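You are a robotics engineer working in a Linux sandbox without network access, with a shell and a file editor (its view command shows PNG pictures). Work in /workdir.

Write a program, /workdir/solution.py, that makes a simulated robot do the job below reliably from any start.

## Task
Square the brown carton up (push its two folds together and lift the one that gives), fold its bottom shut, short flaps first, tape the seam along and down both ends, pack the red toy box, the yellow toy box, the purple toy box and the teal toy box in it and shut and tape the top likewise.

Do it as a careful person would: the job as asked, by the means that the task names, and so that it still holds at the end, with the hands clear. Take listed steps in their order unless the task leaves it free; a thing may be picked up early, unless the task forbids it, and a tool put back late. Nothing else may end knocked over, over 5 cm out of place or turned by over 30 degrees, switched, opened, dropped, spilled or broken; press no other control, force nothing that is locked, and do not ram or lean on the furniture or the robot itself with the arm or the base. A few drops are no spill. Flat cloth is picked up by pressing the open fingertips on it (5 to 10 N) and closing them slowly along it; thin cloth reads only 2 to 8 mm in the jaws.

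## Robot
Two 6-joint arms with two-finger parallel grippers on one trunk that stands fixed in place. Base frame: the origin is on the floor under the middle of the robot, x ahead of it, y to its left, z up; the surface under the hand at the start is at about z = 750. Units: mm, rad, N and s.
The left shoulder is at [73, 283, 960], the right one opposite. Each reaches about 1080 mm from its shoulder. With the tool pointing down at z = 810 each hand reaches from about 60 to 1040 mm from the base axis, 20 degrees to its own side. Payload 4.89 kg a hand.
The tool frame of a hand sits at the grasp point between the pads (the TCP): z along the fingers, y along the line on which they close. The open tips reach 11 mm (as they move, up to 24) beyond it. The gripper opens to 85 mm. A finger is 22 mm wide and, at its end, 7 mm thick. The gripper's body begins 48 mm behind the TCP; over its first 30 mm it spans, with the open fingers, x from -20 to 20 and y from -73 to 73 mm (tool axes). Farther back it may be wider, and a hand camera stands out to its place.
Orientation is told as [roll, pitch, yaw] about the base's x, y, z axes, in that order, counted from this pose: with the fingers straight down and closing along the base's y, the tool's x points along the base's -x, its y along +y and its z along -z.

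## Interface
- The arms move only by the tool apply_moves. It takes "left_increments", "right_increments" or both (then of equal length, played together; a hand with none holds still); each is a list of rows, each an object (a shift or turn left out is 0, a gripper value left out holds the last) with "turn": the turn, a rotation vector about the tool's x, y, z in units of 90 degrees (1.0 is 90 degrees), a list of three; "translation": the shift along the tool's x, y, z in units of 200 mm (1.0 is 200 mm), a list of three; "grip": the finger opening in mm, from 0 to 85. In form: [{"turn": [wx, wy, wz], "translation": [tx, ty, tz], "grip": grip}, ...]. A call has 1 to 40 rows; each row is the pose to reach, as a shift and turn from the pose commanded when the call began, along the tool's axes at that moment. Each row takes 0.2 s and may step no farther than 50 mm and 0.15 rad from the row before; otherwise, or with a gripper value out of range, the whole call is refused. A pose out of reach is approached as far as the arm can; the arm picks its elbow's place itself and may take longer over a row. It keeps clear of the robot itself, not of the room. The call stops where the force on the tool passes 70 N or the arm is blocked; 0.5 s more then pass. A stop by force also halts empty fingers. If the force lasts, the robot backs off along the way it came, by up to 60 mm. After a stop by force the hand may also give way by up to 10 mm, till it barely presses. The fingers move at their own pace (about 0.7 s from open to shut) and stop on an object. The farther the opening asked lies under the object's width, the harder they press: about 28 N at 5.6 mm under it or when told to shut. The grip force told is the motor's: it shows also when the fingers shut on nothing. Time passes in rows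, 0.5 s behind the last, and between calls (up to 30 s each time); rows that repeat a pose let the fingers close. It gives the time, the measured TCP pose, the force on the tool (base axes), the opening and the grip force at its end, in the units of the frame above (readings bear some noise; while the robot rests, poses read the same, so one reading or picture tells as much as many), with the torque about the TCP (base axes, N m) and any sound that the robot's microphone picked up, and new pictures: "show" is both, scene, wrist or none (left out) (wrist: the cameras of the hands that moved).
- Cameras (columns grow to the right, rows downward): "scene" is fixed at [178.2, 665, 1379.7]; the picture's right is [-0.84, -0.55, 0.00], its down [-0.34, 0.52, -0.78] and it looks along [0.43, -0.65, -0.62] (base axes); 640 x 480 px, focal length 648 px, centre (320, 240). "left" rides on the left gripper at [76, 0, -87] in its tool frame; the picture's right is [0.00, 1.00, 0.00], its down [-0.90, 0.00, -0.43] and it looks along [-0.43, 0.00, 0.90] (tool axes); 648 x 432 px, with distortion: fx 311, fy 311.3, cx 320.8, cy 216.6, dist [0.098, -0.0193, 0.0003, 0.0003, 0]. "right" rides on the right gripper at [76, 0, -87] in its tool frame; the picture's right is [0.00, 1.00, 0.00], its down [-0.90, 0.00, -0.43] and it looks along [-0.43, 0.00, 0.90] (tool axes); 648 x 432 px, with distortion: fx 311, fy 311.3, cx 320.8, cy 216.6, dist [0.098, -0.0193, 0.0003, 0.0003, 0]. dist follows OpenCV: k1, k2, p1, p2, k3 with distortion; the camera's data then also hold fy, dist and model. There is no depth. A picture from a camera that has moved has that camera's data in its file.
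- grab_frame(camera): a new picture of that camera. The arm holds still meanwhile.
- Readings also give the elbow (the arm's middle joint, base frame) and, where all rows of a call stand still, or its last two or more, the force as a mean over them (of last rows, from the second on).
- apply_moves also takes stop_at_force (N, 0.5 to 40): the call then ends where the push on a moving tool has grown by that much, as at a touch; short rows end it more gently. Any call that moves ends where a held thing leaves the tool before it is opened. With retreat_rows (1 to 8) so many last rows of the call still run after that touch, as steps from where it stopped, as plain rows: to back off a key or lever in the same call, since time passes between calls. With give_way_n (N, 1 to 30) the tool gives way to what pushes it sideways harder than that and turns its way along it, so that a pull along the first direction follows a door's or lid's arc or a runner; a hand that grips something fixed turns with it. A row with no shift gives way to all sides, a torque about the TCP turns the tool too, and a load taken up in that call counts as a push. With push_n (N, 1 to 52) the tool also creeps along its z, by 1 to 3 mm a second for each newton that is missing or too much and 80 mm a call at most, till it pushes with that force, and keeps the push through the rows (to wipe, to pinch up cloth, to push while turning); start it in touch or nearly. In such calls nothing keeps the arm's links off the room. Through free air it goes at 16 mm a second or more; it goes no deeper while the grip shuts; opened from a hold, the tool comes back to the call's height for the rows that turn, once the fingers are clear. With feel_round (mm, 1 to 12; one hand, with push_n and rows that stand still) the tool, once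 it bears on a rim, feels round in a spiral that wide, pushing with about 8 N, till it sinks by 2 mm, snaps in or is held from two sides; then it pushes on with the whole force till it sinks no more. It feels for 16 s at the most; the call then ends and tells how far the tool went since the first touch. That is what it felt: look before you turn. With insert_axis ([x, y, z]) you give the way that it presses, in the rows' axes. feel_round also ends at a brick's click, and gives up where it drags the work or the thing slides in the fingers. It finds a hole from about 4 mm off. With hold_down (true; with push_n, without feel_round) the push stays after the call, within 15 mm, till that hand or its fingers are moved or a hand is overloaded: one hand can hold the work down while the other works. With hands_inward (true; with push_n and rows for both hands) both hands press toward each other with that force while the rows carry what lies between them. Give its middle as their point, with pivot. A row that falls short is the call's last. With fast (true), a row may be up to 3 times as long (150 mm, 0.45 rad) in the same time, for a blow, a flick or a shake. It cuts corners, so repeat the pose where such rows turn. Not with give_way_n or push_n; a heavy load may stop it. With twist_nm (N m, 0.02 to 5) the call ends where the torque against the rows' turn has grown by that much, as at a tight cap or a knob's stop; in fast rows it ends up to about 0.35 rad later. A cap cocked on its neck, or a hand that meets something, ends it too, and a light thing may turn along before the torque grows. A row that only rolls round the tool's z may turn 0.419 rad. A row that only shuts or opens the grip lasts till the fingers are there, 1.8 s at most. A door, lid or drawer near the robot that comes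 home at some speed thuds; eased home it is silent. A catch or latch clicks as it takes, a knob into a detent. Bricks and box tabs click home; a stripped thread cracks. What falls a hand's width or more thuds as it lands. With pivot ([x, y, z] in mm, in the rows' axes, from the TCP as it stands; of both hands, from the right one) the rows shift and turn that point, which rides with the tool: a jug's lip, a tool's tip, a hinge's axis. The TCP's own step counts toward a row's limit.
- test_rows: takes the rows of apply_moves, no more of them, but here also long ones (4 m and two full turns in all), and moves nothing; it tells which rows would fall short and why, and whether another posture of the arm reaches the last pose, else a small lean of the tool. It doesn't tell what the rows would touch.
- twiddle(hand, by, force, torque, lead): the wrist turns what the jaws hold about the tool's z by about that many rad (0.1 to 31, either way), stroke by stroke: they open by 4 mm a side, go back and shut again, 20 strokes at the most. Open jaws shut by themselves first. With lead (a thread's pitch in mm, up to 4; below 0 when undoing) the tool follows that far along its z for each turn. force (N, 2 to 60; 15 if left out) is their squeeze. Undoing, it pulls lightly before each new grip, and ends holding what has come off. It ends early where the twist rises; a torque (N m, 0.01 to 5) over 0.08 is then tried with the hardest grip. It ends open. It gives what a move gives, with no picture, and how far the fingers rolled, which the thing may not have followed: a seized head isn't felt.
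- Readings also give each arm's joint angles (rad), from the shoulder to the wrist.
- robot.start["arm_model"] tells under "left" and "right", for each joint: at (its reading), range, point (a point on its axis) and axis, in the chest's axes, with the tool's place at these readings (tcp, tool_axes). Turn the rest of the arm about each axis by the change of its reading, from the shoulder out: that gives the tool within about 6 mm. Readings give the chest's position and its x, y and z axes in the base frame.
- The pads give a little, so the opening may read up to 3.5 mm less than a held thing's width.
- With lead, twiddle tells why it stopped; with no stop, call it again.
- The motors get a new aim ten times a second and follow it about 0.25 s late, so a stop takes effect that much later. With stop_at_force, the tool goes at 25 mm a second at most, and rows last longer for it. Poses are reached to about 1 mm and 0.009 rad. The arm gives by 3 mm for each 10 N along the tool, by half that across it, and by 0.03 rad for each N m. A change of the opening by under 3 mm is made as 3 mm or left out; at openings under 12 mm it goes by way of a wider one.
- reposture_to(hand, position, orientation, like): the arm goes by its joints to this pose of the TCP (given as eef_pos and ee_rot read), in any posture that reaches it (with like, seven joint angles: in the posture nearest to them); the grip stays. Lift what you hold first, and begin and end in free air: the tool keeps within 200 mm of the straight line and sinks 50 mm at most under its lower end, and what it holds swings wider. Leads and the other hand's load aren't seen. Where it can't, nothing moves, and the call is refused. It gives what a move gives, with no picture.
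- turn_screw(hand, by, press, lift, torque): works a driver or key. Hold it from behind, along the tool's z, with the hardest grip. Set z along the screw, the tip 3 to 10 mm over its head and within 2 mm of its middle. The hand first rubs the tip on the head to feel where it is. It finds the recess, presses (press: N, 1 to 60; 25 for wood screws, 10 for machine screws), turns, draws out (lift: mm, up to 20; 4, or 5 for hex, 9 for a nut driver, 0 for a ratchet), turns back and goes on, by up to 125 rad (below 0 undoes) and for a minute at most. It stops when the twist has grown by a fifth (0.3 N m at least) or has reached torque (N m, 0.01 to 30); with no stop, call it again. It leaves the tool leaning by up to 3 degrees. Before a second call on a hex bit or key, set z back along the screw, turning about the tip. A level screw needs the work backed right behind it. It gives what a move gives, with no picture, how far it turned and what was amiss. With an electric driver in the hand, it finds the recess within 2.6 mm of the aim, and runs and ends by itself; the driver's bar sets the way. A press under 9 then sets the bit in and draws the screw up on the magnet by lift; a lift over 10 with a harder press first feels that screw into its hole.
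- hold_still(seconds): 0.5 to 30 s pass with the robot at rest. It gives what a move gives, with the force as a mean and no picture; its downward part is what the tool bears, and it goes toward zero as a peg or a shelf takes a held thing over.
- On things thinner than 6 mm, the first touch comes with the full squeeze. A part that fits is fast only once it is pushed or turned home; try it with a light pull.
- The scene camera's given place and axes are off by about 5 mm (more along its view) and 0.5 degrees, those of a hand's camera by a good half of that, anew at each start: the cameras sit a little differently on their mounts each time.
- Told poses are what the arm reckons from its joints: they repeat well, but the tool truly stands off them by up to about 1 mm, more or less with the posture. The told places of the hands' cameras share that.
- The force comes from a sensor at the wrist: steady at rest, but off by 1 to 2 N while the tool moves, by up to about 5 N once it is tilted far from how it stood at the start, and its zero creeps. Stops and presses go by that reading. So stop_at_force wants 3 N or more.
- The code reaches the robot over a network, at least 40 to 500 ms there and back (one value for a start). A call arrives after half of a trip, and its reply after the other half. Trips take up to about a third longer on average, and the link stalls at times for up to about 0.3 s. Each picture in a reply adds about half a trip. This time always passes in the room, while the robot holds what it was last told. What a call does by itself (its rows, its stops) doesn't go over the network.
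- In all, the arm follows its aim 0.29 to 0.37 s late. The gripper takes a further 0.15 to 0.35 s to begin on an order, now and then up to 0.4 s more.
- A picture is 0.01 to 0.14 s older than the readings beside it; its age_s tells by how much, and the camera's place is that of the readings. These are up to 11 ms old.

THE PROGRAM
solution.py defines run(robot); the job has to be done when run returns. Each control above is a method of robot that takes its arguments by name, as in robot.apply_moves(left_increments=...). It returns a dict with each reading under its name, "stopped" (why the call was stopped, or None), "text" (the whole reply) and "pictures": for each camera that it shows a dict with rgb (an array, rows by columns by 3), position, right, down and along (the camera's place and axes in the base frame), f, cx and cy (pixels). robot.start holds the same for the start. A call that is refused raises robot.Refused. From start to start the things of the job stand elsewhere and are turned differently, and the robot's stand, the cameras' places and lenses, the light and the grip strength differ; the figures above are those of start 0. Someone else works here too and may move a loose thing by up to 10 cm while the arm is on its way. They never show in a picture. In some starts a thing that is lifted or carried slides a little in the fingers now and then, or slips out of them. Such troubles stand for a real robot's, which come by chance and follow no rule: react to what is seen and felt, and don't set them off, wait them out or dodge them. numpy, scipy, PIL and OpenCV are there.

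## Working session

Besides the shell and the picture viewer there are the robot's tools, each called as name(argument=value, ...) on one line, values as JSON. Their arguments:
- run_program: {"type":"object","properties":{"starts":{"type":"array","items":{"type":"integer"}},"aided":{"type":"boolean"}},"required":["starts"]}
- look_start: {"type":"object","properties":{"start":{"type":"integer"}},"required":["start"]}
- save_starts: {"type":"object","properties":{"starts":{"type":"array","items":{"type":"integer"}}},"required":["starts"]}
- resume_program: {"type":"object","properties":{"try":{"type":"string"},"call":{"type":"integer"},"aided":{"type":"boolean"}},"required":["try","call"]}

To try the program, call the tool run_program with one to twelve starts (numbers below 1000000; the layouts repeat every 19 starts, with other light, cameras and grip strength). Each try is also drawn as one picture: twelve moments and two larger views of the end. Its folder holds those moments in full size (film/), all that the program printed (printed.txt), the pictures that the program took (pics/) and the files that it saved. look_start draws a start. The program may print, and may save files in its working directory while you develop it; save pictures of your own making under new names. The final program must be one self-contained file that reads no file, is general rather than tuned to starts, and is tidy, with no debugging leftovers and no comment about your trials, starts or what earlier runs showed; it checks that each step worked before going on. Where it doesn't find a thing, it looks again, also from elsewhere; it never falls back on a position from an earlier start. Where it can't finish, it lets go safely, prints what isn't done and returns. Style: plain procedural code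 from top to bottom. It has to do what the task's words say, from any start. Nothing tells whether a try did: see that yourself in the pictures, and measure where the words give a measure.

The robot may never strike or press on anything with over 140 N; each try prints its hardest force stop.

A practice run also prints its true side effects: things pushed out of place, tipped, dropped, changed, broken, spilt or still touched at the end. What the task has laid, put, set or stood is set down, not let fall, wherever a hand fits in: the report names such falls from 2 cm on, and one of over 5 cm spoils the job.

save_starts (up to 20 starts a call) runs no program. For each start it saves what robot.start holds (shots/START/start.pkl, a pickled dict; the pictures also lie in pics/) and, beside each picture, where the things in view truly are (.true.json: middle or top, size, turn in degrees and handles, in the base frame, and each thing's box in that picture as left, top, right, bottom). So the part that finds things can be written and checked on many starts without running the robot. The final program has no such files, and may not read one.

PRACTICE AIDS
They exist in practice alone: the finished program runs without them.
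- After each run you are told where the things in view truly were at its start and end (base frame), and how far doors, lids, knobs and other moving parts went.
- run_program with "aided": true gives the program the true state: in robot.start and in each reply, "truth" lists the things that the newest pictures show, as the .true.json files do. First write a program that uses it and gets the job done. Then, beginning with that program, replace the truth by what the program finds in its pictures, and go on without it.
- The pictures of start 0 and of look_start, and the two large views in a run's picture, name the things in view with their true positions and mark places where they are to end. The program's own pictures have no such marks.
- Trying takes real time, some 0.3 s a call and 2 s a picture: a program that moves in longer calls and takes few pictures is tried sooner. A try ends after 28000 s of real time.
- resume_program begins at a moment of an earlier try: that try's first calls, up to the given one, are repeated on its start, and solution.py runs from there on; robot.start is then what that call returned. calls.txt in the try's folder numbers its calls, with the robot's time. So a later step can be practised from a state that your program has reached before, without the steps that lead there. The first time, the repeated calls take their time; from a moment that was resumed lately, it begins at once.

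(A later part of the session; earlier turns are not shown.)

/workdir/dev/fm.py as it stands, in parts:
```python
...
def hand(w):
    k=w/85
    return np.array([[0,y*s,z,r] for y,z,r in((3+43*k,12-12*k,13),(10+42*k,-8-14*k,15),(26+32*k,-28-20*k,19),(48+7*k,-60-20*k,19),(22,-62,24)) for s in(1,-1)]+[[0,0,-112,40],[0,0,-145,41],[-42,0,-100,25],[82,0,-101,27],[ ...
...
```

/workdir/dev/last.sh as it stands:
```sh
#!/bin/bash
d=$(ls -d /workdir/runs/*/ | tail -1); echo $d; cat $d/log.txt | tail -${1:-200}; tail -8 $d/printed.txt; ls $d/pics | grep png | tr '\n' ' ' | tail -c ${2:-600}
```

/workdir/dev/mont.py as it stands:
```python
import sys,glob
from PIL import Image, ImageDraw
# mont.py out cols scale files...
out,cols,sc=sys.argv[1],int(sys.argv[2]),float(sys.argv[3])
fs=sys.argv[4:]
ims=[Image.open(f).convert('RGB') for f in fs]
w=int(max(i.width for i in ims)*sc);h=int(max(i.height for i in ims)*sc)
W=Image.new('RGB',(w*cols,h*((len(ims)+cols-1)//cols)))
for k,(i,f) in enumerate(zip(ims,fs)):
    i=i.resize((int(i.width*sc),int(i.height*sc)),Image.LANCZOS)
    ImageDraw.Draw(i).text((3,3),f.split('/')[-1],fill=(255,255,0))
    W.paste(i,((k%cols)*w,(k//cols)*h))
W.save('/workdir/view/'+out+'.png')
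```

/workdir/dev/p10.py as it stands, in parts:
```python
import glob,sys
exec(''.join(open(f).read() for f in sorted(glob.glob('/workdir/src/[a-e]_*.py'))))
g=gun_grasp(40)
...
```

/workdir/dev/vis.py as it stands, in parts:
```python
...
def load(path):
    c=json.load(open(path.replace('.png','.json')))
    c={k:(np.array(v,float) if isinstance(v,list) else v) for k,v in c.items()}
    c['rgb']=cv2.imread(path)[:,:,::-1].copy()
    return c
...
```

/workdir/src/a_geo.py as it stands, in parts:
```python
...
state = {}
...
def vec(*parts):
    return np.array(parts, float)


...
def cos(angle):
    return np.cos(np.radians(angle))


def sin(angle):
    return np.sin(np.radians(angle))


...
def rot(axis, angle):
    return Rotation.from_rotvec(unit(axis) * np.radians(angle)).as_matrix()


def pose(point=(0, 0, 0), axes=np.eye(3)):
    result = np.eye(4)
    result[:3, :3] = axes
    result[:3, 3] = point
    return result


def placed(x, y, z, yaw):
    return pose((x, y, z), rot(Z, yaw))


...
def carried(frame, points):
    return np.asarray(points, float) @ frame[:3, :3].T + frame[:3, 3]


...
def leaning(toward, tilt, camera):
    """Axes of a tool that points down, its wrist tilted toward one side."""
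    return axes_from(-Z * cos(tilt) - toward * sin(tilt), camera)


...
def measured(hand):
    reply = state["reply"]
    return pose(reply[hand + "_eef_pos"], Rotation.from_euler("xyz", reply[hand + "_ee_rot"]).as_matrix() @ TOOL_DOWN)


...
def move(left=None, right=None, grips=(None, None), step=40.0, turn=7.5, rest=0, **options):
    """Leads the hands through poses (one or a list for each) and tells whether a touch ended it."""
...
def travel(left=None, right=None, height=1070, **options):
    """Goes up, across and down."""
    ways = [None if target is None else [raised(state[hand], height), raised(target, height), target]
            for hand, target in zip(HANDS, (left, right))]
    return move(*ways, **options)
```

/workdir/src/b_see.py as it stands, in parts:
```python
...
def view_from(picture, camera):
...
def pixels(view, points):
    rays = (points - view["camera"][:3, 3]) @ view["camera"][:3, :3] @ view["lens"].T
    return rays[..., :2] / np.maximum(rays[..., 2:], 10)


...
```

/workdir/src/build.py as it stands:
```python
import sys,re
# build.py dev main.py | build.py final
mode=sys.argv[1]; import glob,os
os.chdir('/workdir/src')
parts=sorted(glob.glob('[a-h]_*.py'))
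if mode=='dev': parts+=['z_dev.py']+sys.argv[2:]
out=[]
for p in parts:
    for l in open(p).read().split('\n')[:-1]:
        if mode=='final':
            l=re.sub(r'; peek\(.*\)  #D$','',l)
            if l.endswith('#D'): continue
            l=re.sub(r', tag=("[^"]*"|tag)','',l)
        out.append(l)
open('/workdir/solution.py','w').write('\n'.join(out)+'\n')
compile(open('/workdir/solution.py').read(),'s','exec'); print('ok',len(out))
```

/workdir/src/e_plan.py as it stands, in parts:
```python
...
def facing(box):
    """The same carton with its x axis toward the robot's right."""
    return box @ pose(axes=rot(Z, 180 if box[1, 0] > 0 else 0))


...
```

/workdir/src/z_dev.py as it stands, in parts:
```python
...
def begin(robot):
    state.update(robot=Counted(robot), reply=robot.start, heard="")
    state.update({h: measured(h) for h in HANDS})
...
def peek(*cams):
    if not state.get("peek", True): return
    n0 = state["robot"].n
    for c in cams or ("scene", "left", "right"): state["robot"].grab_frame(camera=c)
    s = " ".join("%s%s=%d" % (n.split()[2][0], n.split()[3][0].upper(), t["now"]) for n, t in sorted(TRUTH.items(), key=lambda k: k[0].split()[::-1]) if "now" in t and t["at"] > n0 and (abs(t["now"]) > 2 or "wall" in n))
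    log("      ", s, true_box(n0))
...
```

```bash
/workdir/dev/last.sh 100 900
```

```text
/workdir/runs/042_start1/
      gun in hand [ 2.2  0.  -5.1] [-91.3 -16.9   3.5] 5.3 0
(np.float64(25.756276594328), array([[-0.7, -0.5,  0.5, 71. ],
       [-0.4,  0.9,  0.3,  1.8],
       [-0.5,  0. , -0.8, 68.1],
       [ 0. ,  0. ,  0. ,  1. ]])) (np.float64(79.61742970007718), array([[ -0.3,  -0.9,   0.2, -38.8],
       [ -0.8,   0.3,   0.5, -16.7],
       [ -0.5,  -0. ,  -0.8,  68.1],
       [  0. ,   0. ,   0. ,   1. ]]))
#2 t210 left waits | L 278,-218,1014 F-0.3,-1.3,0.9 w85
#3 t213 gun up | R 449,-599,1076 e2/0.0 F-0.9,0.6,-4.3 w22
#5 t220 beside | R 571,-103,1078 F0.8,-1.3,-3.8 w22
      gun in hand [ 3.2  0.9 -4.9] [-90.1 -16.7   3.8] 5.3 0
#7 t224 left over | L 450,-319,1009 F-0.3,-0.7,0.6 w85
#8 t228 straddle | L 451,-319,942 e7/0.2 F0.6,-2.2,13.7 w87
       bB=88 fB=90 lB=89 rB=89 bW=90 lW=89 (array([ 483., -255.,  876.]), -119.0, 90)
#12 t231 free | R 564,-114,1078 F0.6,-1.5,-4.6 w22
      felt 4.7 at 20.3
       bB=89 fB=90 lB=89 rB=89 lW=89 {'left': array([ 538., -158.,  876.]), 'front': array([ 416., -217.,  876.])}
#24 t249 up | R 547,-143,1162 F0.3,-1.2,-4.4 w22 TXT heard: rip
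      roller [-102.5   -0.    22.6] M [0.12, 0.07, -0.02] L [-0.8 -1.9 13.9]
#25 t250 free | R 547,-143,1162 F0.3,-1.1,-4.3 w22
#28 t255 None | R 547,-144,1154 F0.5,-1.0,-0.7 w22 TXT heard: rip
      felt 12.1 at 11.5
       bB=90 fB=90 lB=90 rB=90 bW=90 lW=89 rW=89 (array([ 483. , -255.5,  876. ]), -119.0, 90)
#33 t260 left off | L 438,-312,964 F0.0,-1.9,0.2 w85 STOP row 4 (left hand): the held thing left the tool; [sync]
#34 t264 left off | L 361,-140,973 F-1.1,-0.8,-0.1 w85
       bB=90 fB=90 lB=89 rB=89 bW=90 lW=89 rW=89 (array([ 483. , -255.5,  876. ]), -119.0, 90)
#38 t272 along | R 454,-306,1145 e2/1.0 F0.3,-0.5,4.2 w22 TXT heard: rip, rip, rip, rip
      roller [-4.4 -0.8 12.9] M [0.75, -0.21, -0.01] L [-0.8 -0.7  0.2]
       bB=90 fB=90 lB=89 rB=89 bW=90 lW=89 rW=89 (array([ 483. , -255.5,  876. ]), -119.0, 90)
#42 t279 along | R 367,-458,1105 F-0.4,-1.4,-0.9 w22 TXT heard: rip, rip, rip
      roller [98.7 -0.5 11.5] M [0.61, -0.18, -0.1] L [-0.7 -0.4 -0. ]
       bB=90 fB=90 lB=89 rB=89 bW=90 lW=89 rW=89 (array([ 483. , -255.5,  876. ]), -119.0, 90)
#46 t283 left on | L 492,-215,969 F-1.0,-0.1,0.1 w85
#47 t285 straddle | L 491,-215,943 e5/0.4 F-1.1,-0.1,9.1 w86
#48 t288 over | R 349,-487,1082 F-0.4,-1.5,-5.1 w22
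      roller [134.9  -0.5 -13.3] M [-0.04, 0.13, -0.06] L [-0.9  0.1  9.4]
       bB=90 fB=90 lB=89 rB=89 bW=90 lW=89 rW=89 (array([ 483.5, -255.5,  876. ]), -119.0, 90)
#52 t292 free | R 349,-487,1082 F-0.3,-1.6,-4.8 w22
#58 t300 None | R 356,-475,1082 e1/1.3 F-2.9,-5.1,-5.1 w22 TXT heard: rip
#59 t302 None | R 356,-474,1082 e1/1.3 F-3.2,-5.2,-4.9 w22 TXT heard: rip
      felt 4.6 at 15.4
       bB=90 fB=90 lB=89 rB=89 bW=90 lW=89 rW=89 (array([ 483.5, -255.5,  876. ]), -119.0, 90)
#63 t306 down | R 357,-475,1033 e1/1.2 F-2.6,-5.1,-4.8 w22 TXT heard: rip
      roller [123.   -0.4 -64. ] M [-0.5, 0.43, -0.12] L [-0.5  0.4  9.3]
       bB=90 fB=90 lB=89 rB=89 bW=90 lW=89 rW=89 (array([ 483.5, -255.5,  876. ]), -119.0, 90)
#67 t309 tilt 48 | R 365,-460,1046 e2/0.9 F-4.0,-7.8,-2.9 w22 TXT heard: snap
      roller [123.1  -0.8 -62.6] M [-0.38, 0.49, 0.04] L [0.5 2.4 8.9]
       bB=89 fB=90 lB=89 rB=89 bW=90 lW=89 rW=89 (array([ 485. , -253.5,  876. ]), -119.0, 90)
#71 t313 off | R 341,-502,1045 F-0.4,-1.7,-5.3 w22
      roller [169.4  -1.  -62.5] M [0.06, 0.16, -0.09] L [-0.   1.8  8.8]
       bB=89 fB=90 lB=89 rB=89 bW=90 lW=89 rW=89 (array([ 485. , -253.5,  876. ]), -119.0, 90)
#75 t317 clear | L 405,-165,1014 F-0.2,-0.2,0.0 w85 | R 336,-510,1167 F-0.9,-1.8,-5.7 w22
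       bB=89 fB=90 lB=89 rB=89 bW=90 lW=89 rW=89 (array([ 478.5, -251. ,  876. ]), -119.0, 90)
      gun in hand [ 2.3 -2.  -2.5] [-91.  -16.8   2.9] 3.3 0
#81 t326 over place | R 448,-600,836 F-1.4,0.6,-3.9 w22
#82 t328 free | R 448,-600,790 F-1.0,0.2,-3.9 w22
      felt 6.4 at 16.4
#91 t344 open | R 448,-600,776 e3/0.4 F-0.9,0.3,0.2 w55
       bB=89 fB=90 lB=89 rB=89 bW=90 lW=89 rW=89 (array([ 478.5, -251. ,  876. ]), -119.0, 90)
#95 t348 up | R 448,-600,924 F-1.1,0.0,-0.2 w55
       bB=89 fB=90 lB=89 bW=90 lW=89 rW=89 (array([ 478.5, -251. ,  876. ]), -119.0, 90)
147_right.png 153_right.png 156_scene.png 157_left.png 158_right.png 169_scene.png 170_left.png 171_right.png 179_scene.png 180_left.png 181_right.png 184_scene.png 185_left.png 186_right.png 188_scene.png 189_left.png 190_right.png 192_scene.png 193_left.png 194_right.png 198_scene.png 199_left.png 200_right.png 209_scene.png 210_left.png 211_right.png 213_scene.png 214_left.png 215_right.png 217_scene.png 218_left.png 219_right.png 221_scene.png 222_left.png 223_right.png 225_scene.png 226_left.png 227_right.png 228_right.png 242_scene.png 243_left.png 244_right.png 246_scene.png 247_left.png 248_right.png 
```

```bash
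cd /workdir; d=runs/042_start1/pics; python3 dev/mont.py m1 3 0.8 $d/169_scene.png $d/213_scene.png $d/214_left.png $d/246_scene.png $d/247_left.png $d/248_right.png
```

```text
(no output)
```

View /workdir/view/m1.png

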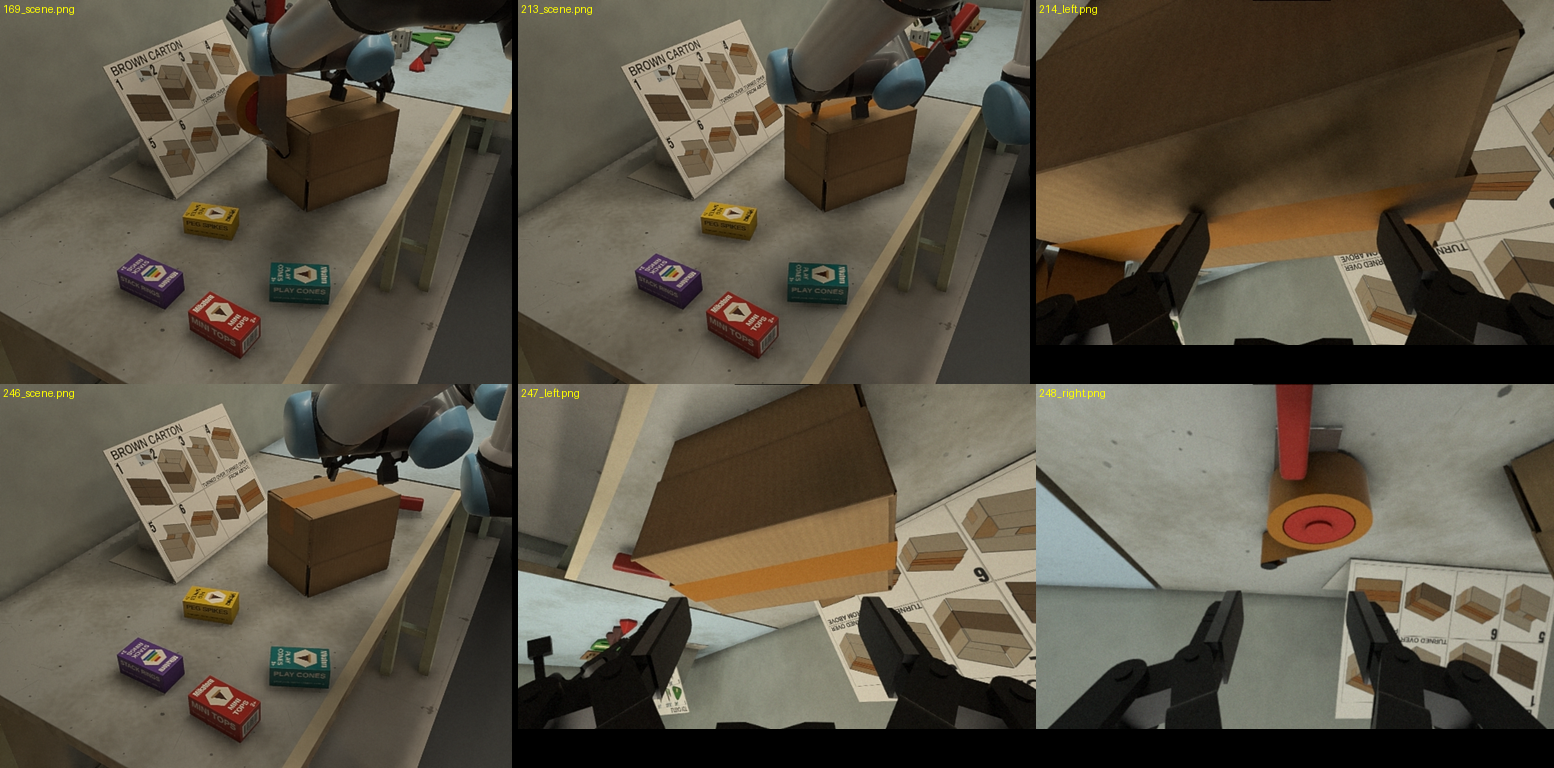

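```bash
cd /workdir/src; cat >> b_see.py <<'E'
def viewing(point, toward, tilt, distance):
    """The pose in which a hand's camera sees a point, well clear of the fingers, from this side and this far off."""
    axes = leaning(toward, tilt - 13, toward)
    return pose(point + distance * (toward * sin(tilt) + Z * cos(tilt)) - axes @ vec(76, 0, -87), axes)


E
cat >> z_dev.py <<'E'
def see_ends(box):
    box = facing(box)
    travel(*[box @ viewing(side * 112 * X + 25 * Z, rot(Z, side * -15) @ (side * X), 55, 250) for side in (-1, 1)], grips=(85, 85), tag="ends"); peek("left", "right")
E
cat > t2.py <<'E'
def run(robot):
    begin(robot)
    box = placed(478.5, -251, 876, -119)
    see_ends(box)
    travel(*[box @ viewing(side * 112 * X + 25 * Z, rot(Z, side * -80) @ (side * X), 55, 250) for side in (-1, 1)], grips=(85, 85), tag="ends"); peek("left", "right")
E
python3 build.py dev t2.py; tail -1 ../runs/042_start1/calls.txt
```

```text
ok 876
212 348.9 s grab_frame
```

resume_program(try="042_start1", call=212, aided=true)

```text
start 1: the program crashed; ended at 355 s after 4 calls; force stops 0; side effects: none; picture: runs/043_start1/film.png
truly, at the start (base frame, mm): brown carton middle [487.0, -160.0, 752.0], turned -90.0 degrees; red toy box middle [440.0, 224.0, 770.0], turned -95.0 degrees; brown carton inside top [442.0, -160.0, 828.0], turned -90.0 degrees; yellow toy box middle [604.0, 19.0, 770.0], turned 106.0 degrees; purple toy box middle [596.0, 206.0, 770.0], turned 90.0 degrees; teal toy box middle [382.0, 90.0, 770.0], turned 116.0 degrees; leaflet middle [821.0, -235.0, 883.0], turned -90.0 degrees; brown carton back top flap middle [576.0, -310.0, 761.0], turned to 0.0 degrees (shut 90.0, open 0.0); brown carton back wall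 middle [487.0, -310.0, 761.0], turned to 178.0 degrees (shut 90.0, open 0.0); brown carton front top flap middle [576.0, -160.0, 752.0], turned to 0.0 degrees (shut 90.0, open 0.0); brown carton left top flap middle [572.0, -125.0, 758.0], turned to 0.0 degrees (shut 90.0, open 0.0); brown carton back bottom flap middle [398.0, -310.0, 761.0], turned to 0.0 degrees (shut 90.0, open 0.0); brown carton left wall middle [487.0, -125.0, 758.0], turned to 2.0 degrees (shut 90.0, open 0.0); red tape gun middle [516.0, -571.0, 779.0], turned 10.0 degrees; brown carton front bottom flap middle [398.0, -160.0, 752.0], turned to 0.0 degrees (shut 90.0, open 0.0); brown carton left bottom flap middle [402.0, -125.0, 758.0], turned to 0.0 degrees (shut 90.0, open 0.0)
truly, at the end (base frame, mm): brown carton middle [411.0, -213.0, 876.0], turned -119.0 degrees; red toy box middle [440.0, 224.0, 770.0], turned -95.0 degrees; brown carton inside top [479.0, -251.0, 921.0], turned -119.0 degrees; yellow toy box middle [604.0, 19.0, 770.0], turned 106.0 degrees; purple toy box middle [596.0, 206.0, 770.0], turned 90.0 degrees; teal toy box middle [382.0, 90.0, 770.0], turned 116.0 degrees; brown carton left bottom flap middle [514.0, -187.0, 923.0], turned to 89.7 degrees (shut 90.0, open 0.0); brown carton right bottom flap middle [443.0, -316.0, 923.0], turned to 89.7 degrees (shut 90.0, open 0.0); brown carton left wall middle [533.0, -153.0, 876.0], turned to 89.5 degrees (shut 90.0, open 0.0); brown carton right wall middle [424.0, -349.0, 876.0], turned to 89.5 degrees (shut 90.0, open 0.0); brown carton front bottom flap middle [445.0, -232.0, 927.0], turned to 90.0 degrees (shut 90.0, open 0.0); brown carton back bottom flap middle [512.0, -270.0, 927.0], turned to 89.9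 degrees (shut 90.0, open 0.0); brown carton left top flap middle [533.0, -153.0, 792.0], turned to 0.0 degrees (shut 90.0, open 0.0); brown carton back wall middle [545.0, -289.0, 876.0], turned to 90.5 degrees (shut 90.0, open 0.0); brown carton right top flap middle [424.0, -349.0, 792.0], turned to -0.0 degrees (shut 90.0, open 0.0); brown carton front top flap middle [412.0, -214.0, 788.0], turned to 1.8 degrees (shut 90.0, open 0.0)
truly, parts that move: brown carton back top flap turns from 90 (shut) to 0 (open) degrees: 0 at the start, 0 to 0.3 on the way, 0.3 at the end; brown carton back wall turns from 90 (shut) to 0 (open) degrees: 178 at the start, 90.2 to 178 on the way, 90.5 at the end; brown carton front top flap turns from 90 (shut) to 0 (open) degrees: 0 at the start, 0 to 1.8 on the way, 1.8 at the end; brown carton left top flap turns from 90 (shut) to 0 (open) degrees: 0 at the start, 0 to 0 on the way, 0 at the end; brown carton back bottom flap turns from 90 (shut) to 0 (open) degrees: 0 at the start, 0 to 90.3 on the way, 89.9 at the end; brown carton left wall turns from 90 (shut) to 0 (open) degrees: 2 at the start, 2 to 89.8 on the way, 89.5 at the end; brown carton front bottom flap turns from 90 (shut) to 0 (open) degrees: 0 at the start, 0 to 90.3 on the way, 90 at the end; brown carton left bottom flap turns from 90 (shut) to 0 (open) degrees: 0 at the start, 0 to 90 on the way, 89.7 at the end
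Traceback (most recent call last):
  File "solution.py", line 876, in run
    travel(*[box @ viewing(side * 112 * X + 25 * Z, rot(Z, side * -80) @ (side * X), 55, 250) for side in (-1, 1)], grips=(85, 85), tag="ends"); peek("left", "right")
    ~~~~~~^^^^^^^^^^^^^^^^^^^^^^^^^^^^^^^^^^^^^^^^^^^^^^^^^^^^^^^^^^^^^^^^^^^^^^^^^^^^^^^^^^^^^^^^^^^^^^^^^^^^^^^^^^^^^^^^^^^^^^^^^^^^^^^^^^^^^
  File "solution.py", line 215, in travel
    return move(*ways, **options)
  File "solution.py", line 174, in move
    raise Trouble("an arm could not go its way")
<run_path>.Trouble: an arm could not go its way
```

```bash
cd /workdir; dev/last.sh 100 200; python3 dev/mont.py m1 2 1 $(ls -d runs/*/ | tail -1)pics/*.png
```

```text
/workdir/runs/043_start1/
#1 t353 ends | L 555,-65,1030 F0.1,-2.2,0.6 w85 | R 362,-414,1031 F-1.4,-0.6,-0.3 w85
       bB=89 fB=90 lB=89 rB=89 bW=90 lW=89 rW=89 (array([ 478.5, -251. ,  876. ]), -119.0, 90)
#4 t355 ends | L 534,-72,1070 F-0.2,-1.7,0.4 w85 | R 359,-405,1070 F-1.4,-0.3,-0.5 w85 TXT right hand out of reach, approached as far as the arm can: row 3 (row 3: the arm would meet the robot's body; short by 12.0 mm and 0.14 rad)
  File "solution.py", line 876, in run
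    travel(*[box @ viewing(side * 112 * X + 25 * Z, rot(Z, side * -80) @ (side * X), 55, 250) for side in (-1, 1)], grips=(85, 85), tag="ends"); peek("left", "right")
    ~~~~~~^^^^^^^^^^^^^^^^^^^^^^^^^^^^^^^^^^^^^^^^^^^^^^^^^^^^^^^^^^^^^^^^^^^^^^^^^^^^^^^^^^^^^^^^^^^^^^^^^^^^^^^^^^^^^^^^^^^^^^^^^^^^^^^^^^^^^
  File "solution.py", line 215, in travel
    return move(*ways, **options)
  File "solution.py", line 174, in move
    raise Trouble("an arm could not go its way")
<run_path>.Trouble: an arm could not go its way
254_right.png 256_left.png 257_right.png 
```

View /workdir/view/m1.png

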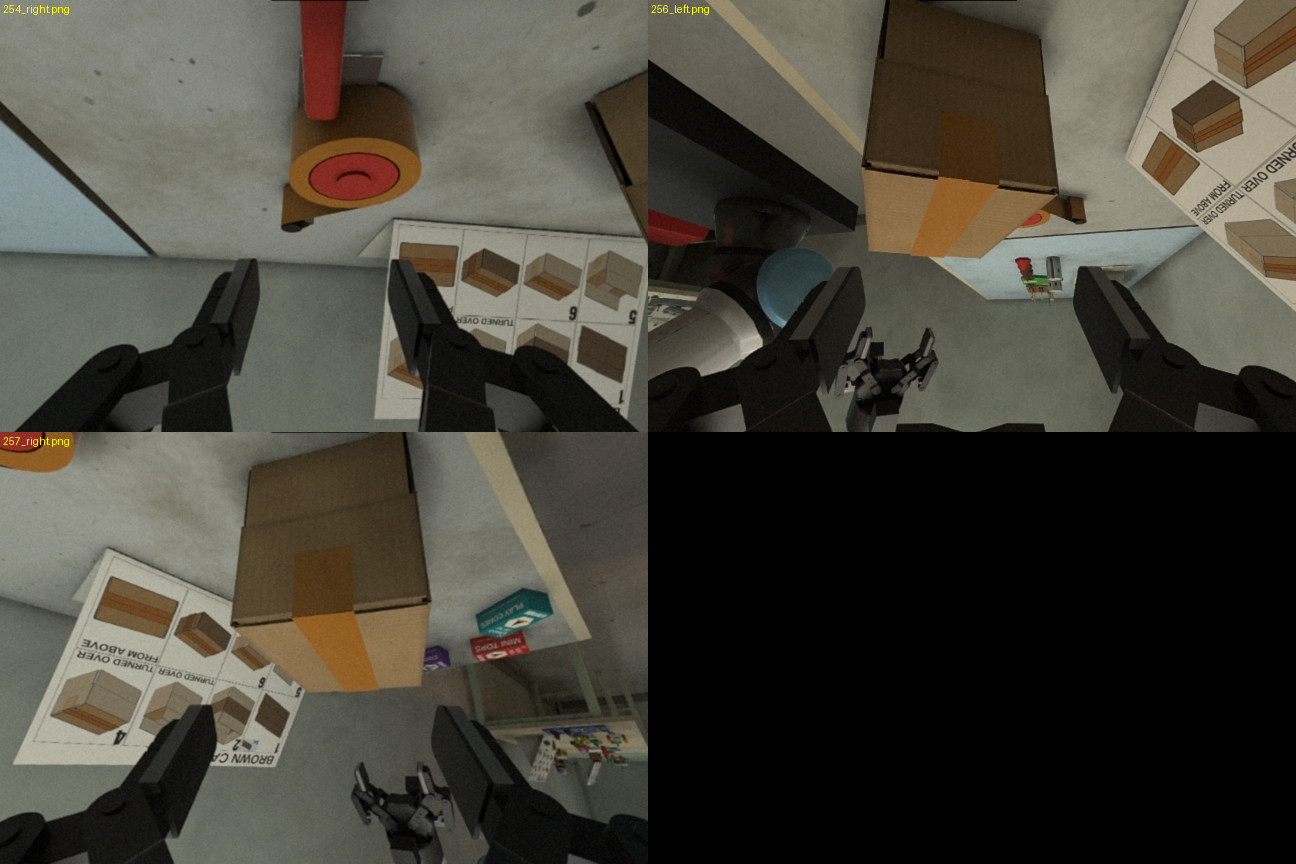

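```bash
cd /workdir/src; cat > t3.py <<'E'
import pickle
def run(robot):
    begin(robot)
    out = []
    R = pose((560, 130, 1000), leaning(-Y, 62, -Y + 0 * Z) @ np.eye(3))
    R = pose((560, -120, 1130), leaning(-Y, 72, -Y))
    for cam, grip in ((-X, 58), (-Y, 58)):
        L = pose((560, 130, 1000), leaning(X, 0, cam))
        move(L, R, grips=(grip, 85), rest=4)
        r = robot.grab_frame(camera="right"); out.append((measured("left"), r["pictures"]["right"]))
    pickle.dump(out, open("hand.pkl", "wb"))
E
python3 build.py dev t3.py
```

```text
ok 882
```

run_program(starts=[0], aided=true)

```text
start 0: the program ran to its end; ended at 9 s after 4 calls; force stops 0; side effects: none; picture: runs/044_start0/film.png
truly, at the start (base frame, mm): brown carton middle [521.0, -210.0, 752.0], turned -95.0 degrees; red toy box middle [406.0, 64.0, 770.0], turned 171.0 degrees; brown carton inside top [477.0, -206.0, 828.0], turned -95.0 degrees; yellow toy box middle [465.0, 261.0, 770.0], turned -133.0 degrees; purple toy box middle [653.0, 79.0, 770.0], turned 80.0 degrees; teal toy box middle [538.0, 65.0, 770.0], turned 9.0 degrees; brown carton back top flap middle [596.0, -368.0, 761.0], turned to 0.0 degrees (shut 90.0, open 0.0); brown carton front top flap middle [610.0, -218.0, 752.0], turned to 0.0 degrees (shut 90.0, open 0.0); brown carton left top flap middle [609.0, -183.0, 758.0], turned to 0.0 degrees (shut 90.0, open 0.0); brown carton back wall middle [507.0, -359.0, 761.0], turned to 178.0 degrees (shut 90.0, open 0.0); brown carton left wall middle [525.0, -175.0, 758.0], turned to 2.0 degrees (shut 90.0, open 0.0); brown carton back bottom flap middle [419.0, -351.0, 761.0], turned to 0.0 degrees (shut 90.0, open 0.0); brown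 carton front bottom flap middle [433.0, -202.0, 752.0], turned to 0.0 degrees (shut 90.0, open 0.0); brown carton left bottom flap middle [440.0, -167.0, 758.0], turned to 0.0 degrees (shut 90.0, open 0.0); leaflet middle [856.0, -169.0, 883.0], turned -85.0 degrees; red tape gun middle [516.0, -571.0, 779.0], turned 10.0 degrees
truly, at the end (base frame, mm): brown carton middle [521.0, -210.0, 752.0], turned -95.0 degrees; red toy box middle [406.0, 64.0, 770.0], turned 171.0 degrees; brown carton inside top [477.0, -206.0, 828.0], turned -95.0 degrees; yellow toy box middle [465.0, 261.0, 770.0], turned -133.0 degrees; purple toy box middle [653.0, 79.0, 770.0], turned 80.0 degrees; teal toy box middle [538.0, 65.0, 770.0], turned 9.0 degrees; brown carton left wall middle [525.0, -175.0, 758.0], turned to 2.0 degrees (shut 90.0, open 0.0); brown carton left top flap middle [609.0, -183.0, 758.0], turned to 0.0 degrees (shut 90.0, open 0.0); brown carton left bottom flap middle [440.0, -167.0, 758.0], turned to 0.0 degrees (shut 90.0, open 0.0); brown carton front top flap middle [610.0, -218.0, 752.0], turned to 0.0 degrees (shut 90.0, open 0.0); brown carton front bottom flap middle [433.0, -202.0, 752.0], turned to 0.0 degrees (shut 90.0, open 0.0); leaflet middle [856.0, -169.0, 883.0], turned -85.0 degrees; brown carton back wall middle [507.0, -359.0, 761.0], turned to 178.0 degrees (shut 90.0, open 0.0); brown carton back top flap middle [596.0, -368.0, 761.0], turned to 0.0 degrees (shut 90.0, open 0.0)
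truly, parts that move: brown carton back top flap turns from 90 (shut) to 0 (open) degrees: 0 at the start, 0 to 0 on the way, 0 at the end; brown carton front top flap turns from 90 (shut) to 0 (open) degrees: 0 at the start, 0 to 0 on the way, 0 at the end; brown carton left top flap turns from 90 (shut) to 0 (open) degrees: 0 at the start, 0 to 0 on the way, 0 at the end; brown carton back wall turns from 90 (shut) to 0 (open) degrees: 178 at the start, 178 to 178 on the way, 178 at the end; brown carton left wall turns from 90 (shut) to 0 (open) degrees: 2 at the start, 2 to 2 on the way, 2 at the end; brown carton back bottom flap turns from 90 (shut) to 0 (open) degrees: 0 at the start, 0 to 0 on the way, 0 at the end; brown carton front bottom flap turns from 90 (shut) to 0 (open) degrees: 0 at the start, 0 to 0 on the way, 0 at the end; brown carton left bottom flap turns from 90 (shut) to 0 (open) degrees: 0 at the start, 0 to 0 on the way, 0 at the end
```

```bash
cd /workdir; dev/last.sh 100 200; cat > dev/v2.py <<'E'
import glob,pickle
exec(''.join(open(f).read() for f in sorted(glob.glob('/workdir/src/[a-e]_*.py'))))
D=pickle.load(open(sorted(glob.glob('/workdir/runs/*/hand.pkl'))[-1],'rb'))
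state.update(casts={},mounts={}); ims=[]
for k,(T,p) in enumerate(D):
    v=view_from(p,'right'); img=cv2.undistort(p['rgb'],v['lens'],np.array(p['dist']))
    a=np.arange(-130,130,1/3); d=np.arange(-200,40,1/3); A,B=np.meshgrid(a,d)
    P=np.stack([A,0*A,B] if k==0 else [0*A,A,B],-1); uv=pixels(v,carried(T,P)).astype(np.float32)
    o=cv2.remap(img,uv[...,0],uv[...,1],cv2.INTER_CUBIC); o=(255*(o/255.)**0.55).astype(np.uint8)
    for x in range(-120,121,20): cv2.line(o,((x+130)*3,0),((x+130)*3,720),(255,0,0) if x==0 else (0,160,0),1); cv2.putText(o,str(x),((x+130)*3,12),0,.4,(255,255,0))
    for z in range(-180,40,20): cv2.line(o,(0,(z+200)*3),(780,(z+200)*3),(255,0,0) if z==0 else (0,160,0),1); cv2.putText(o,str(z),(0,(z+200)*3),0,.4,(255,255,0))
    ims.append(o)
cv2.imwrite('/workdir/view/m1.png',np.hstack(ims)[...,::-1])
E
python3 dev/v2.py
```

```text
/workdir/runs/044_start0/
#1 t4  | L 559,130,1000 F-0.3,0.4,0.0 w58 | R 559,-120,1130 F1.1,0.7,2.3 w85
#2 t8  | L 559,130,999 F-0.2,0.4,0.1 w58 | R 559,-120,1130 F1.4,0.5,2.3 w85
000_left.png 000_right.png 000_scene.png 002_right.png 005_right.png 
```

View /workdir/view/m1.png

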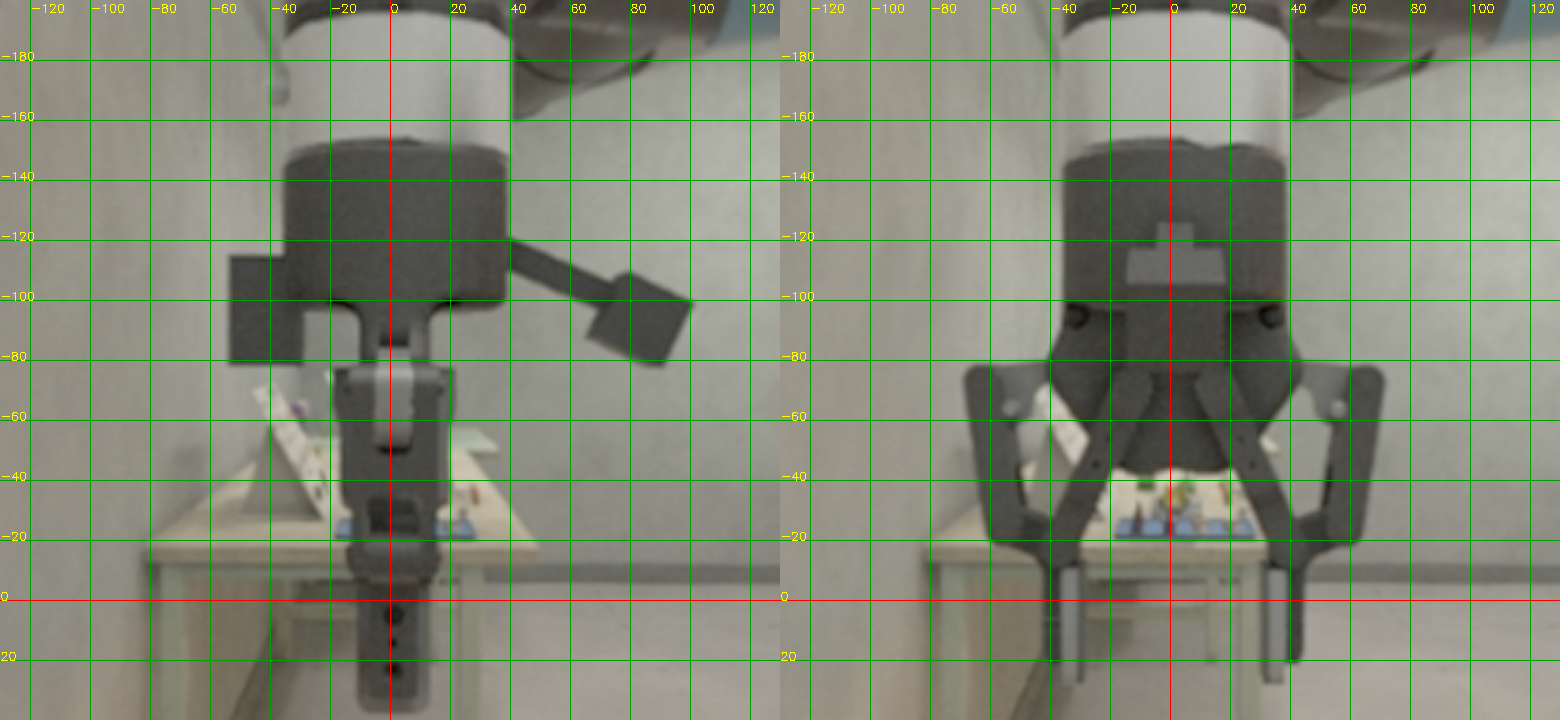

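```bash
cd /workdir; ls; ls src dev; wc -l src/*.py; cat src/a_geo.py
```

```text
__pycache__
dev
pics
runs
shots
solution.py
src
start0
tab.py
view
dev:
base.py
c1.py
c2.py
e1.py
e10.py
e11.py
e12.py
e13.py
e14.py
e15.py
e16.py
e17.py
e18.py
e19.py
e2.py
e20.py
e21.py
e3.py
e4.py
e5.py
e6.py
e7.py
e8.py
e9.py
flap.py
flip.py
fm.py
gun.py
last.sh
lay.py
layouts.pkl
mk.sh
model.py
mont.py
p1.py
p10.py
p2.py
p3.py
p4.py
p5.py
p6.py
p7.py
p8.py
p9.py
probe_rows.pkl
sq.py
t.py
v1.py
v2.py
vis.py

src:
a_geo.py
b_see.py
build.py
c_arm.py
d_act.py
e_plan.py
t1.py
t2.py
t3.py
z_dev.py
  217 src/a_geo.py
  205 src/b_see.py
   16 src/build.py
   66 src/c_arm.py
  231 src/d_act.py
   89 src/e_plan.py
    9 src/t1.py
    5 src/t2.py
   11 src/t3.py
   63 src/z_dev.py
  912 total
"""Square up a flat carton, tape its bottom, pack four toy boxes and tape its top.

Lengths are in mm and angles in degrees. Poses are 4 x 4 matrices in the base frame.
The carton's frame sits in the middle of its walls: x along the seam, from the left
end to the right one, y away from the robot, z up.
"""
import itertools

import cv2
import numpy as np
from scipy.optimize import minimize
from scipy.spatial import ConvexHull
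from scipy.spatial.distance import cdist
from scipy.spatial.transform import Rotation

HANDS = ("left", "right")
X, Y, Z = np.eye(3)
TABLE = 750.0
TOOL_DOWN = np.diag([-1.0, 1.0, -1.0])

state = {}


class Trouble(Exception):
    """A step did not work."""


# ---------------------------------------------------------------- geometry

def vec(*parts):
    return np.array(parts, float)


def unit(v):
    return np.asarray(v, float) / np.linalg.norm(v)


def cos(angle):
    return np.cos(np.radians(angle))


def sin(angle):
    return np.sin(np.radians(angle))


def heading(angle):
    return vec(cos(angle), sin(angle), 0)


def bearing(v):
    return np.degrees(np.arctan2(v[1], v[0]))


def rot(axis, angle):
    return Rotation.from_rotvec(unit(axis) * np.radians(angle)).as_matrix()


def pose(point=(0, 0, 0), axes=np.eye(3)):
    result = np.eye(4)
    result[:3, :3] = axes
    result[:3, 3] = point
    return result


def placed(x, y, z, yaw):
    return pose((x, y, z), rot(Z, yaw))


def axes_from(z, x):
    """Axes with the given z, and with x as near to the given one as can be."""
    z = unit(z)
    x = unit(x - z * (x @ z))
    return np.column_stack([x, np.cross(z, x), z])


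def shifted(start, shift):
    return pose(start[:3, 3] + shift, start[:3, :3])


def carried(frame, points):
    return np.asarray(points, float) @ frame[:3, :3].T + frame[:3, 3]


def apart(a, b):
    """Distance and angle between two poses."""
    angle = Rotation.from_matrix(a[:3, :3].T @ b[:3, :3]).magnitude()
    return np.linalg.norm(b[:3, 3] - a[:3, 3]), np.degrees(angle)


def between(a, b, part):
    turn = Rotation.from_matrix(a[:3, :3].T @ b[:3, :3]).as_rotvec()
    axes = a[:3, :3] @ Rotation.from_rotvec(part * turn).as_matrix()
    return pose(a[:3, 3] + part * (b[:3, 3] - a[:3, 3]), axes)


def leaning(toward, tilt, camera):
    """Axes of a tool that points down, its wrist tilted toward one side."""
    return axes_from(-Z * cos(tilt) - toward * sin(tilt), camera)


def tip_reach(opening):
    return np.sqrt(57.0 ** 2 - (opening / 2 - 6) ** 2) - 32.8


def touching(point, normal, axes, opening=0, finger=0):
    """Tool pose in which a fingertip meets a surface; finger -1 or 1 names one of the open pair."""
    half = vec(11, 3.5 if finger else 7, 0)
    middle = vec(0, finger * (opening / 2 + 3.5), tip_reach(opening))
    return pose(point - axes @ (middle - half * np.clip(4 * normal @ axes, -1, 1)), axes)


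# ---------------------------------------------------------------- moving

def measured(hand):
    reply = state["reply"]
    return pose(reply[hand + "_eef_pos"], Rotation.from_euler("xyz", reply[hand + "_ee_rot"]).as_matrix() @ TOOL_DOWN)


def force(hand):
    reply = state["reply"]
    return np.array(reply.get(hand + "_mean force") or reply[hand + "_contact_force"], float)


def opening(hand):
    return state["reply"][hand + "_grip_width"]


def rows_through(ways, step, turn):
    """Cuts the hands' lists of poses into short rows that keep in step with each other."""
    legs = max(len(way) for way in ways.values())
    ways = {hand: [state[hand]] + way + way[-1:] * (legs - len(way)) for hand, way in ways.items()}
    rows = []
    for leg in range(legs):
        spans = [apart(way[leg], way[leg + 1]) for way in ways.values()]
        count = max(1, int(np.ceil(max(max(d / step, a / turn) for d, a in spans) - 1e-6)))
        for i in range(1, count + 1):
            rows.append({hand: between(way[leg], way[leg + 1], i / count) for hand, way in ways.items()})
    return rows


def increment(hand, target, grip):
    change = np.linalg.inv(state[hand]) @ target
    row = {"translation": (change[:3, 3] / 200).tolist(),
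           "turn": (Rotation.from_matrix(change[:3, :3]).as_rotvec() / (np.pi / 2)).tolist()}
    return row if grip is None else dict(row, grip=float(grip))


def move(left=None, right=None, grips=(None, None), step=40.0, turn=7.5, rest=0, **options):
    """Leads the hands through poses (one or a list for each) and tells whether a touch ended it."""
    tag = options.pop("tag", "")  #D
    grips = dict(zip(HANDS, grips))
    ways = {}
    for hand, way in zip(HANDS, (left, right)):
        if way is not None or grips[hand] is not None:
            ways[hand] = way if isinstance(way, list) else [state[hand] if way is None else way]
    rows = rows_through(ways, step, turn)
    rows += rows[-1:] * rest
    for _ in range(30):
        count = min(len(rows), 40, int(160 / turn))
        calls = {hand + "_increments": [increment(hand, row[hand], grips[hand]) for row in rows[:count]] for hand in ways}
        reply = state["reply"] = state["robot"].apply_moves(**calls, **options)
        state["heard"] += reply["text"].partition("heard: ")[2].split("\n")[0] + " "
        state.update(rows[count - 1])
        stopped = reply["stopped"] or ""
        if stopped or "out of reach" in reply["text"]:
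            state.update({hand: measured(hand) for hand in (HANDS if "measured one" in stopped else ways)})
        report(tag, ways, count == len(rows))  #D
        if "left the tool" in stopped:
            rows = rows[min(int(stopped.split("row ")[1].split()[0].strip(":")), count) - 1:]
            rows = rows_through({hand: [rows[0][hand]] for hand in ways}, step, turn) + rows[1:]
        elif stopped and "as was asked" in stopped:
            return True
        elif stopped or "out of reach" in reply["text"]:
            raise Trouble("an arm could not go its way")
        else:
            rows = rows[count:]
            if not rows:
                return False
    raise Trouble("an arm kept stopping")


def move_both(frame, pairs, **options):
    """Leads both hands through pairs of poses that are given in a thing's frame."""
    return move([frame @ pair[0] for pair in pairs], [frame @ pair[1] for pair in pairs], **options)


def press_on(*ways, **options):
    """A slow move in touch with the carton, which is not to meet anything hard."""
    if move(*ways, stop_at_force=28, **options):
        raise Trouble("a hand met more resistance than card offers")


def feel(hand, start, way, push, reach):
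    """Steps from a free pose along a way till the hand pushes with this force; tells how far that was."""
    move(**{hand: start}, step=15, rest=3, tag="free")
    free, depth, felt = force(hand), 0.0, 0.0
    while felt < push - 0.6:
        depth += np.clip((push - felt) * (0.3 if way[2] else 1.0), 0.5, 3)
        if depth > reach:
            raise Trouble("the %s hand did not meet what it felt for" % hand)
        move(**{hand: shifted(start, depth * way)}, rest=2, tag=None)
        felt = (free - force(hand)) @ way
    log("      felt %.1f at %.1f" % (felt, depth))  #D
    return depth


def raised(target, height):
    return shifted(target, Z * max(0, height - target[2, 3]))


def travel(left=None, right=None, height=1070, **options):
    """Goes up, across and down."""
    ways = [None if target is None else [raised(state[hand], height), raised(target, height), target]
            for hand, target in zip(HANDS, (left, right))]
    return move(*ways, **options)
```

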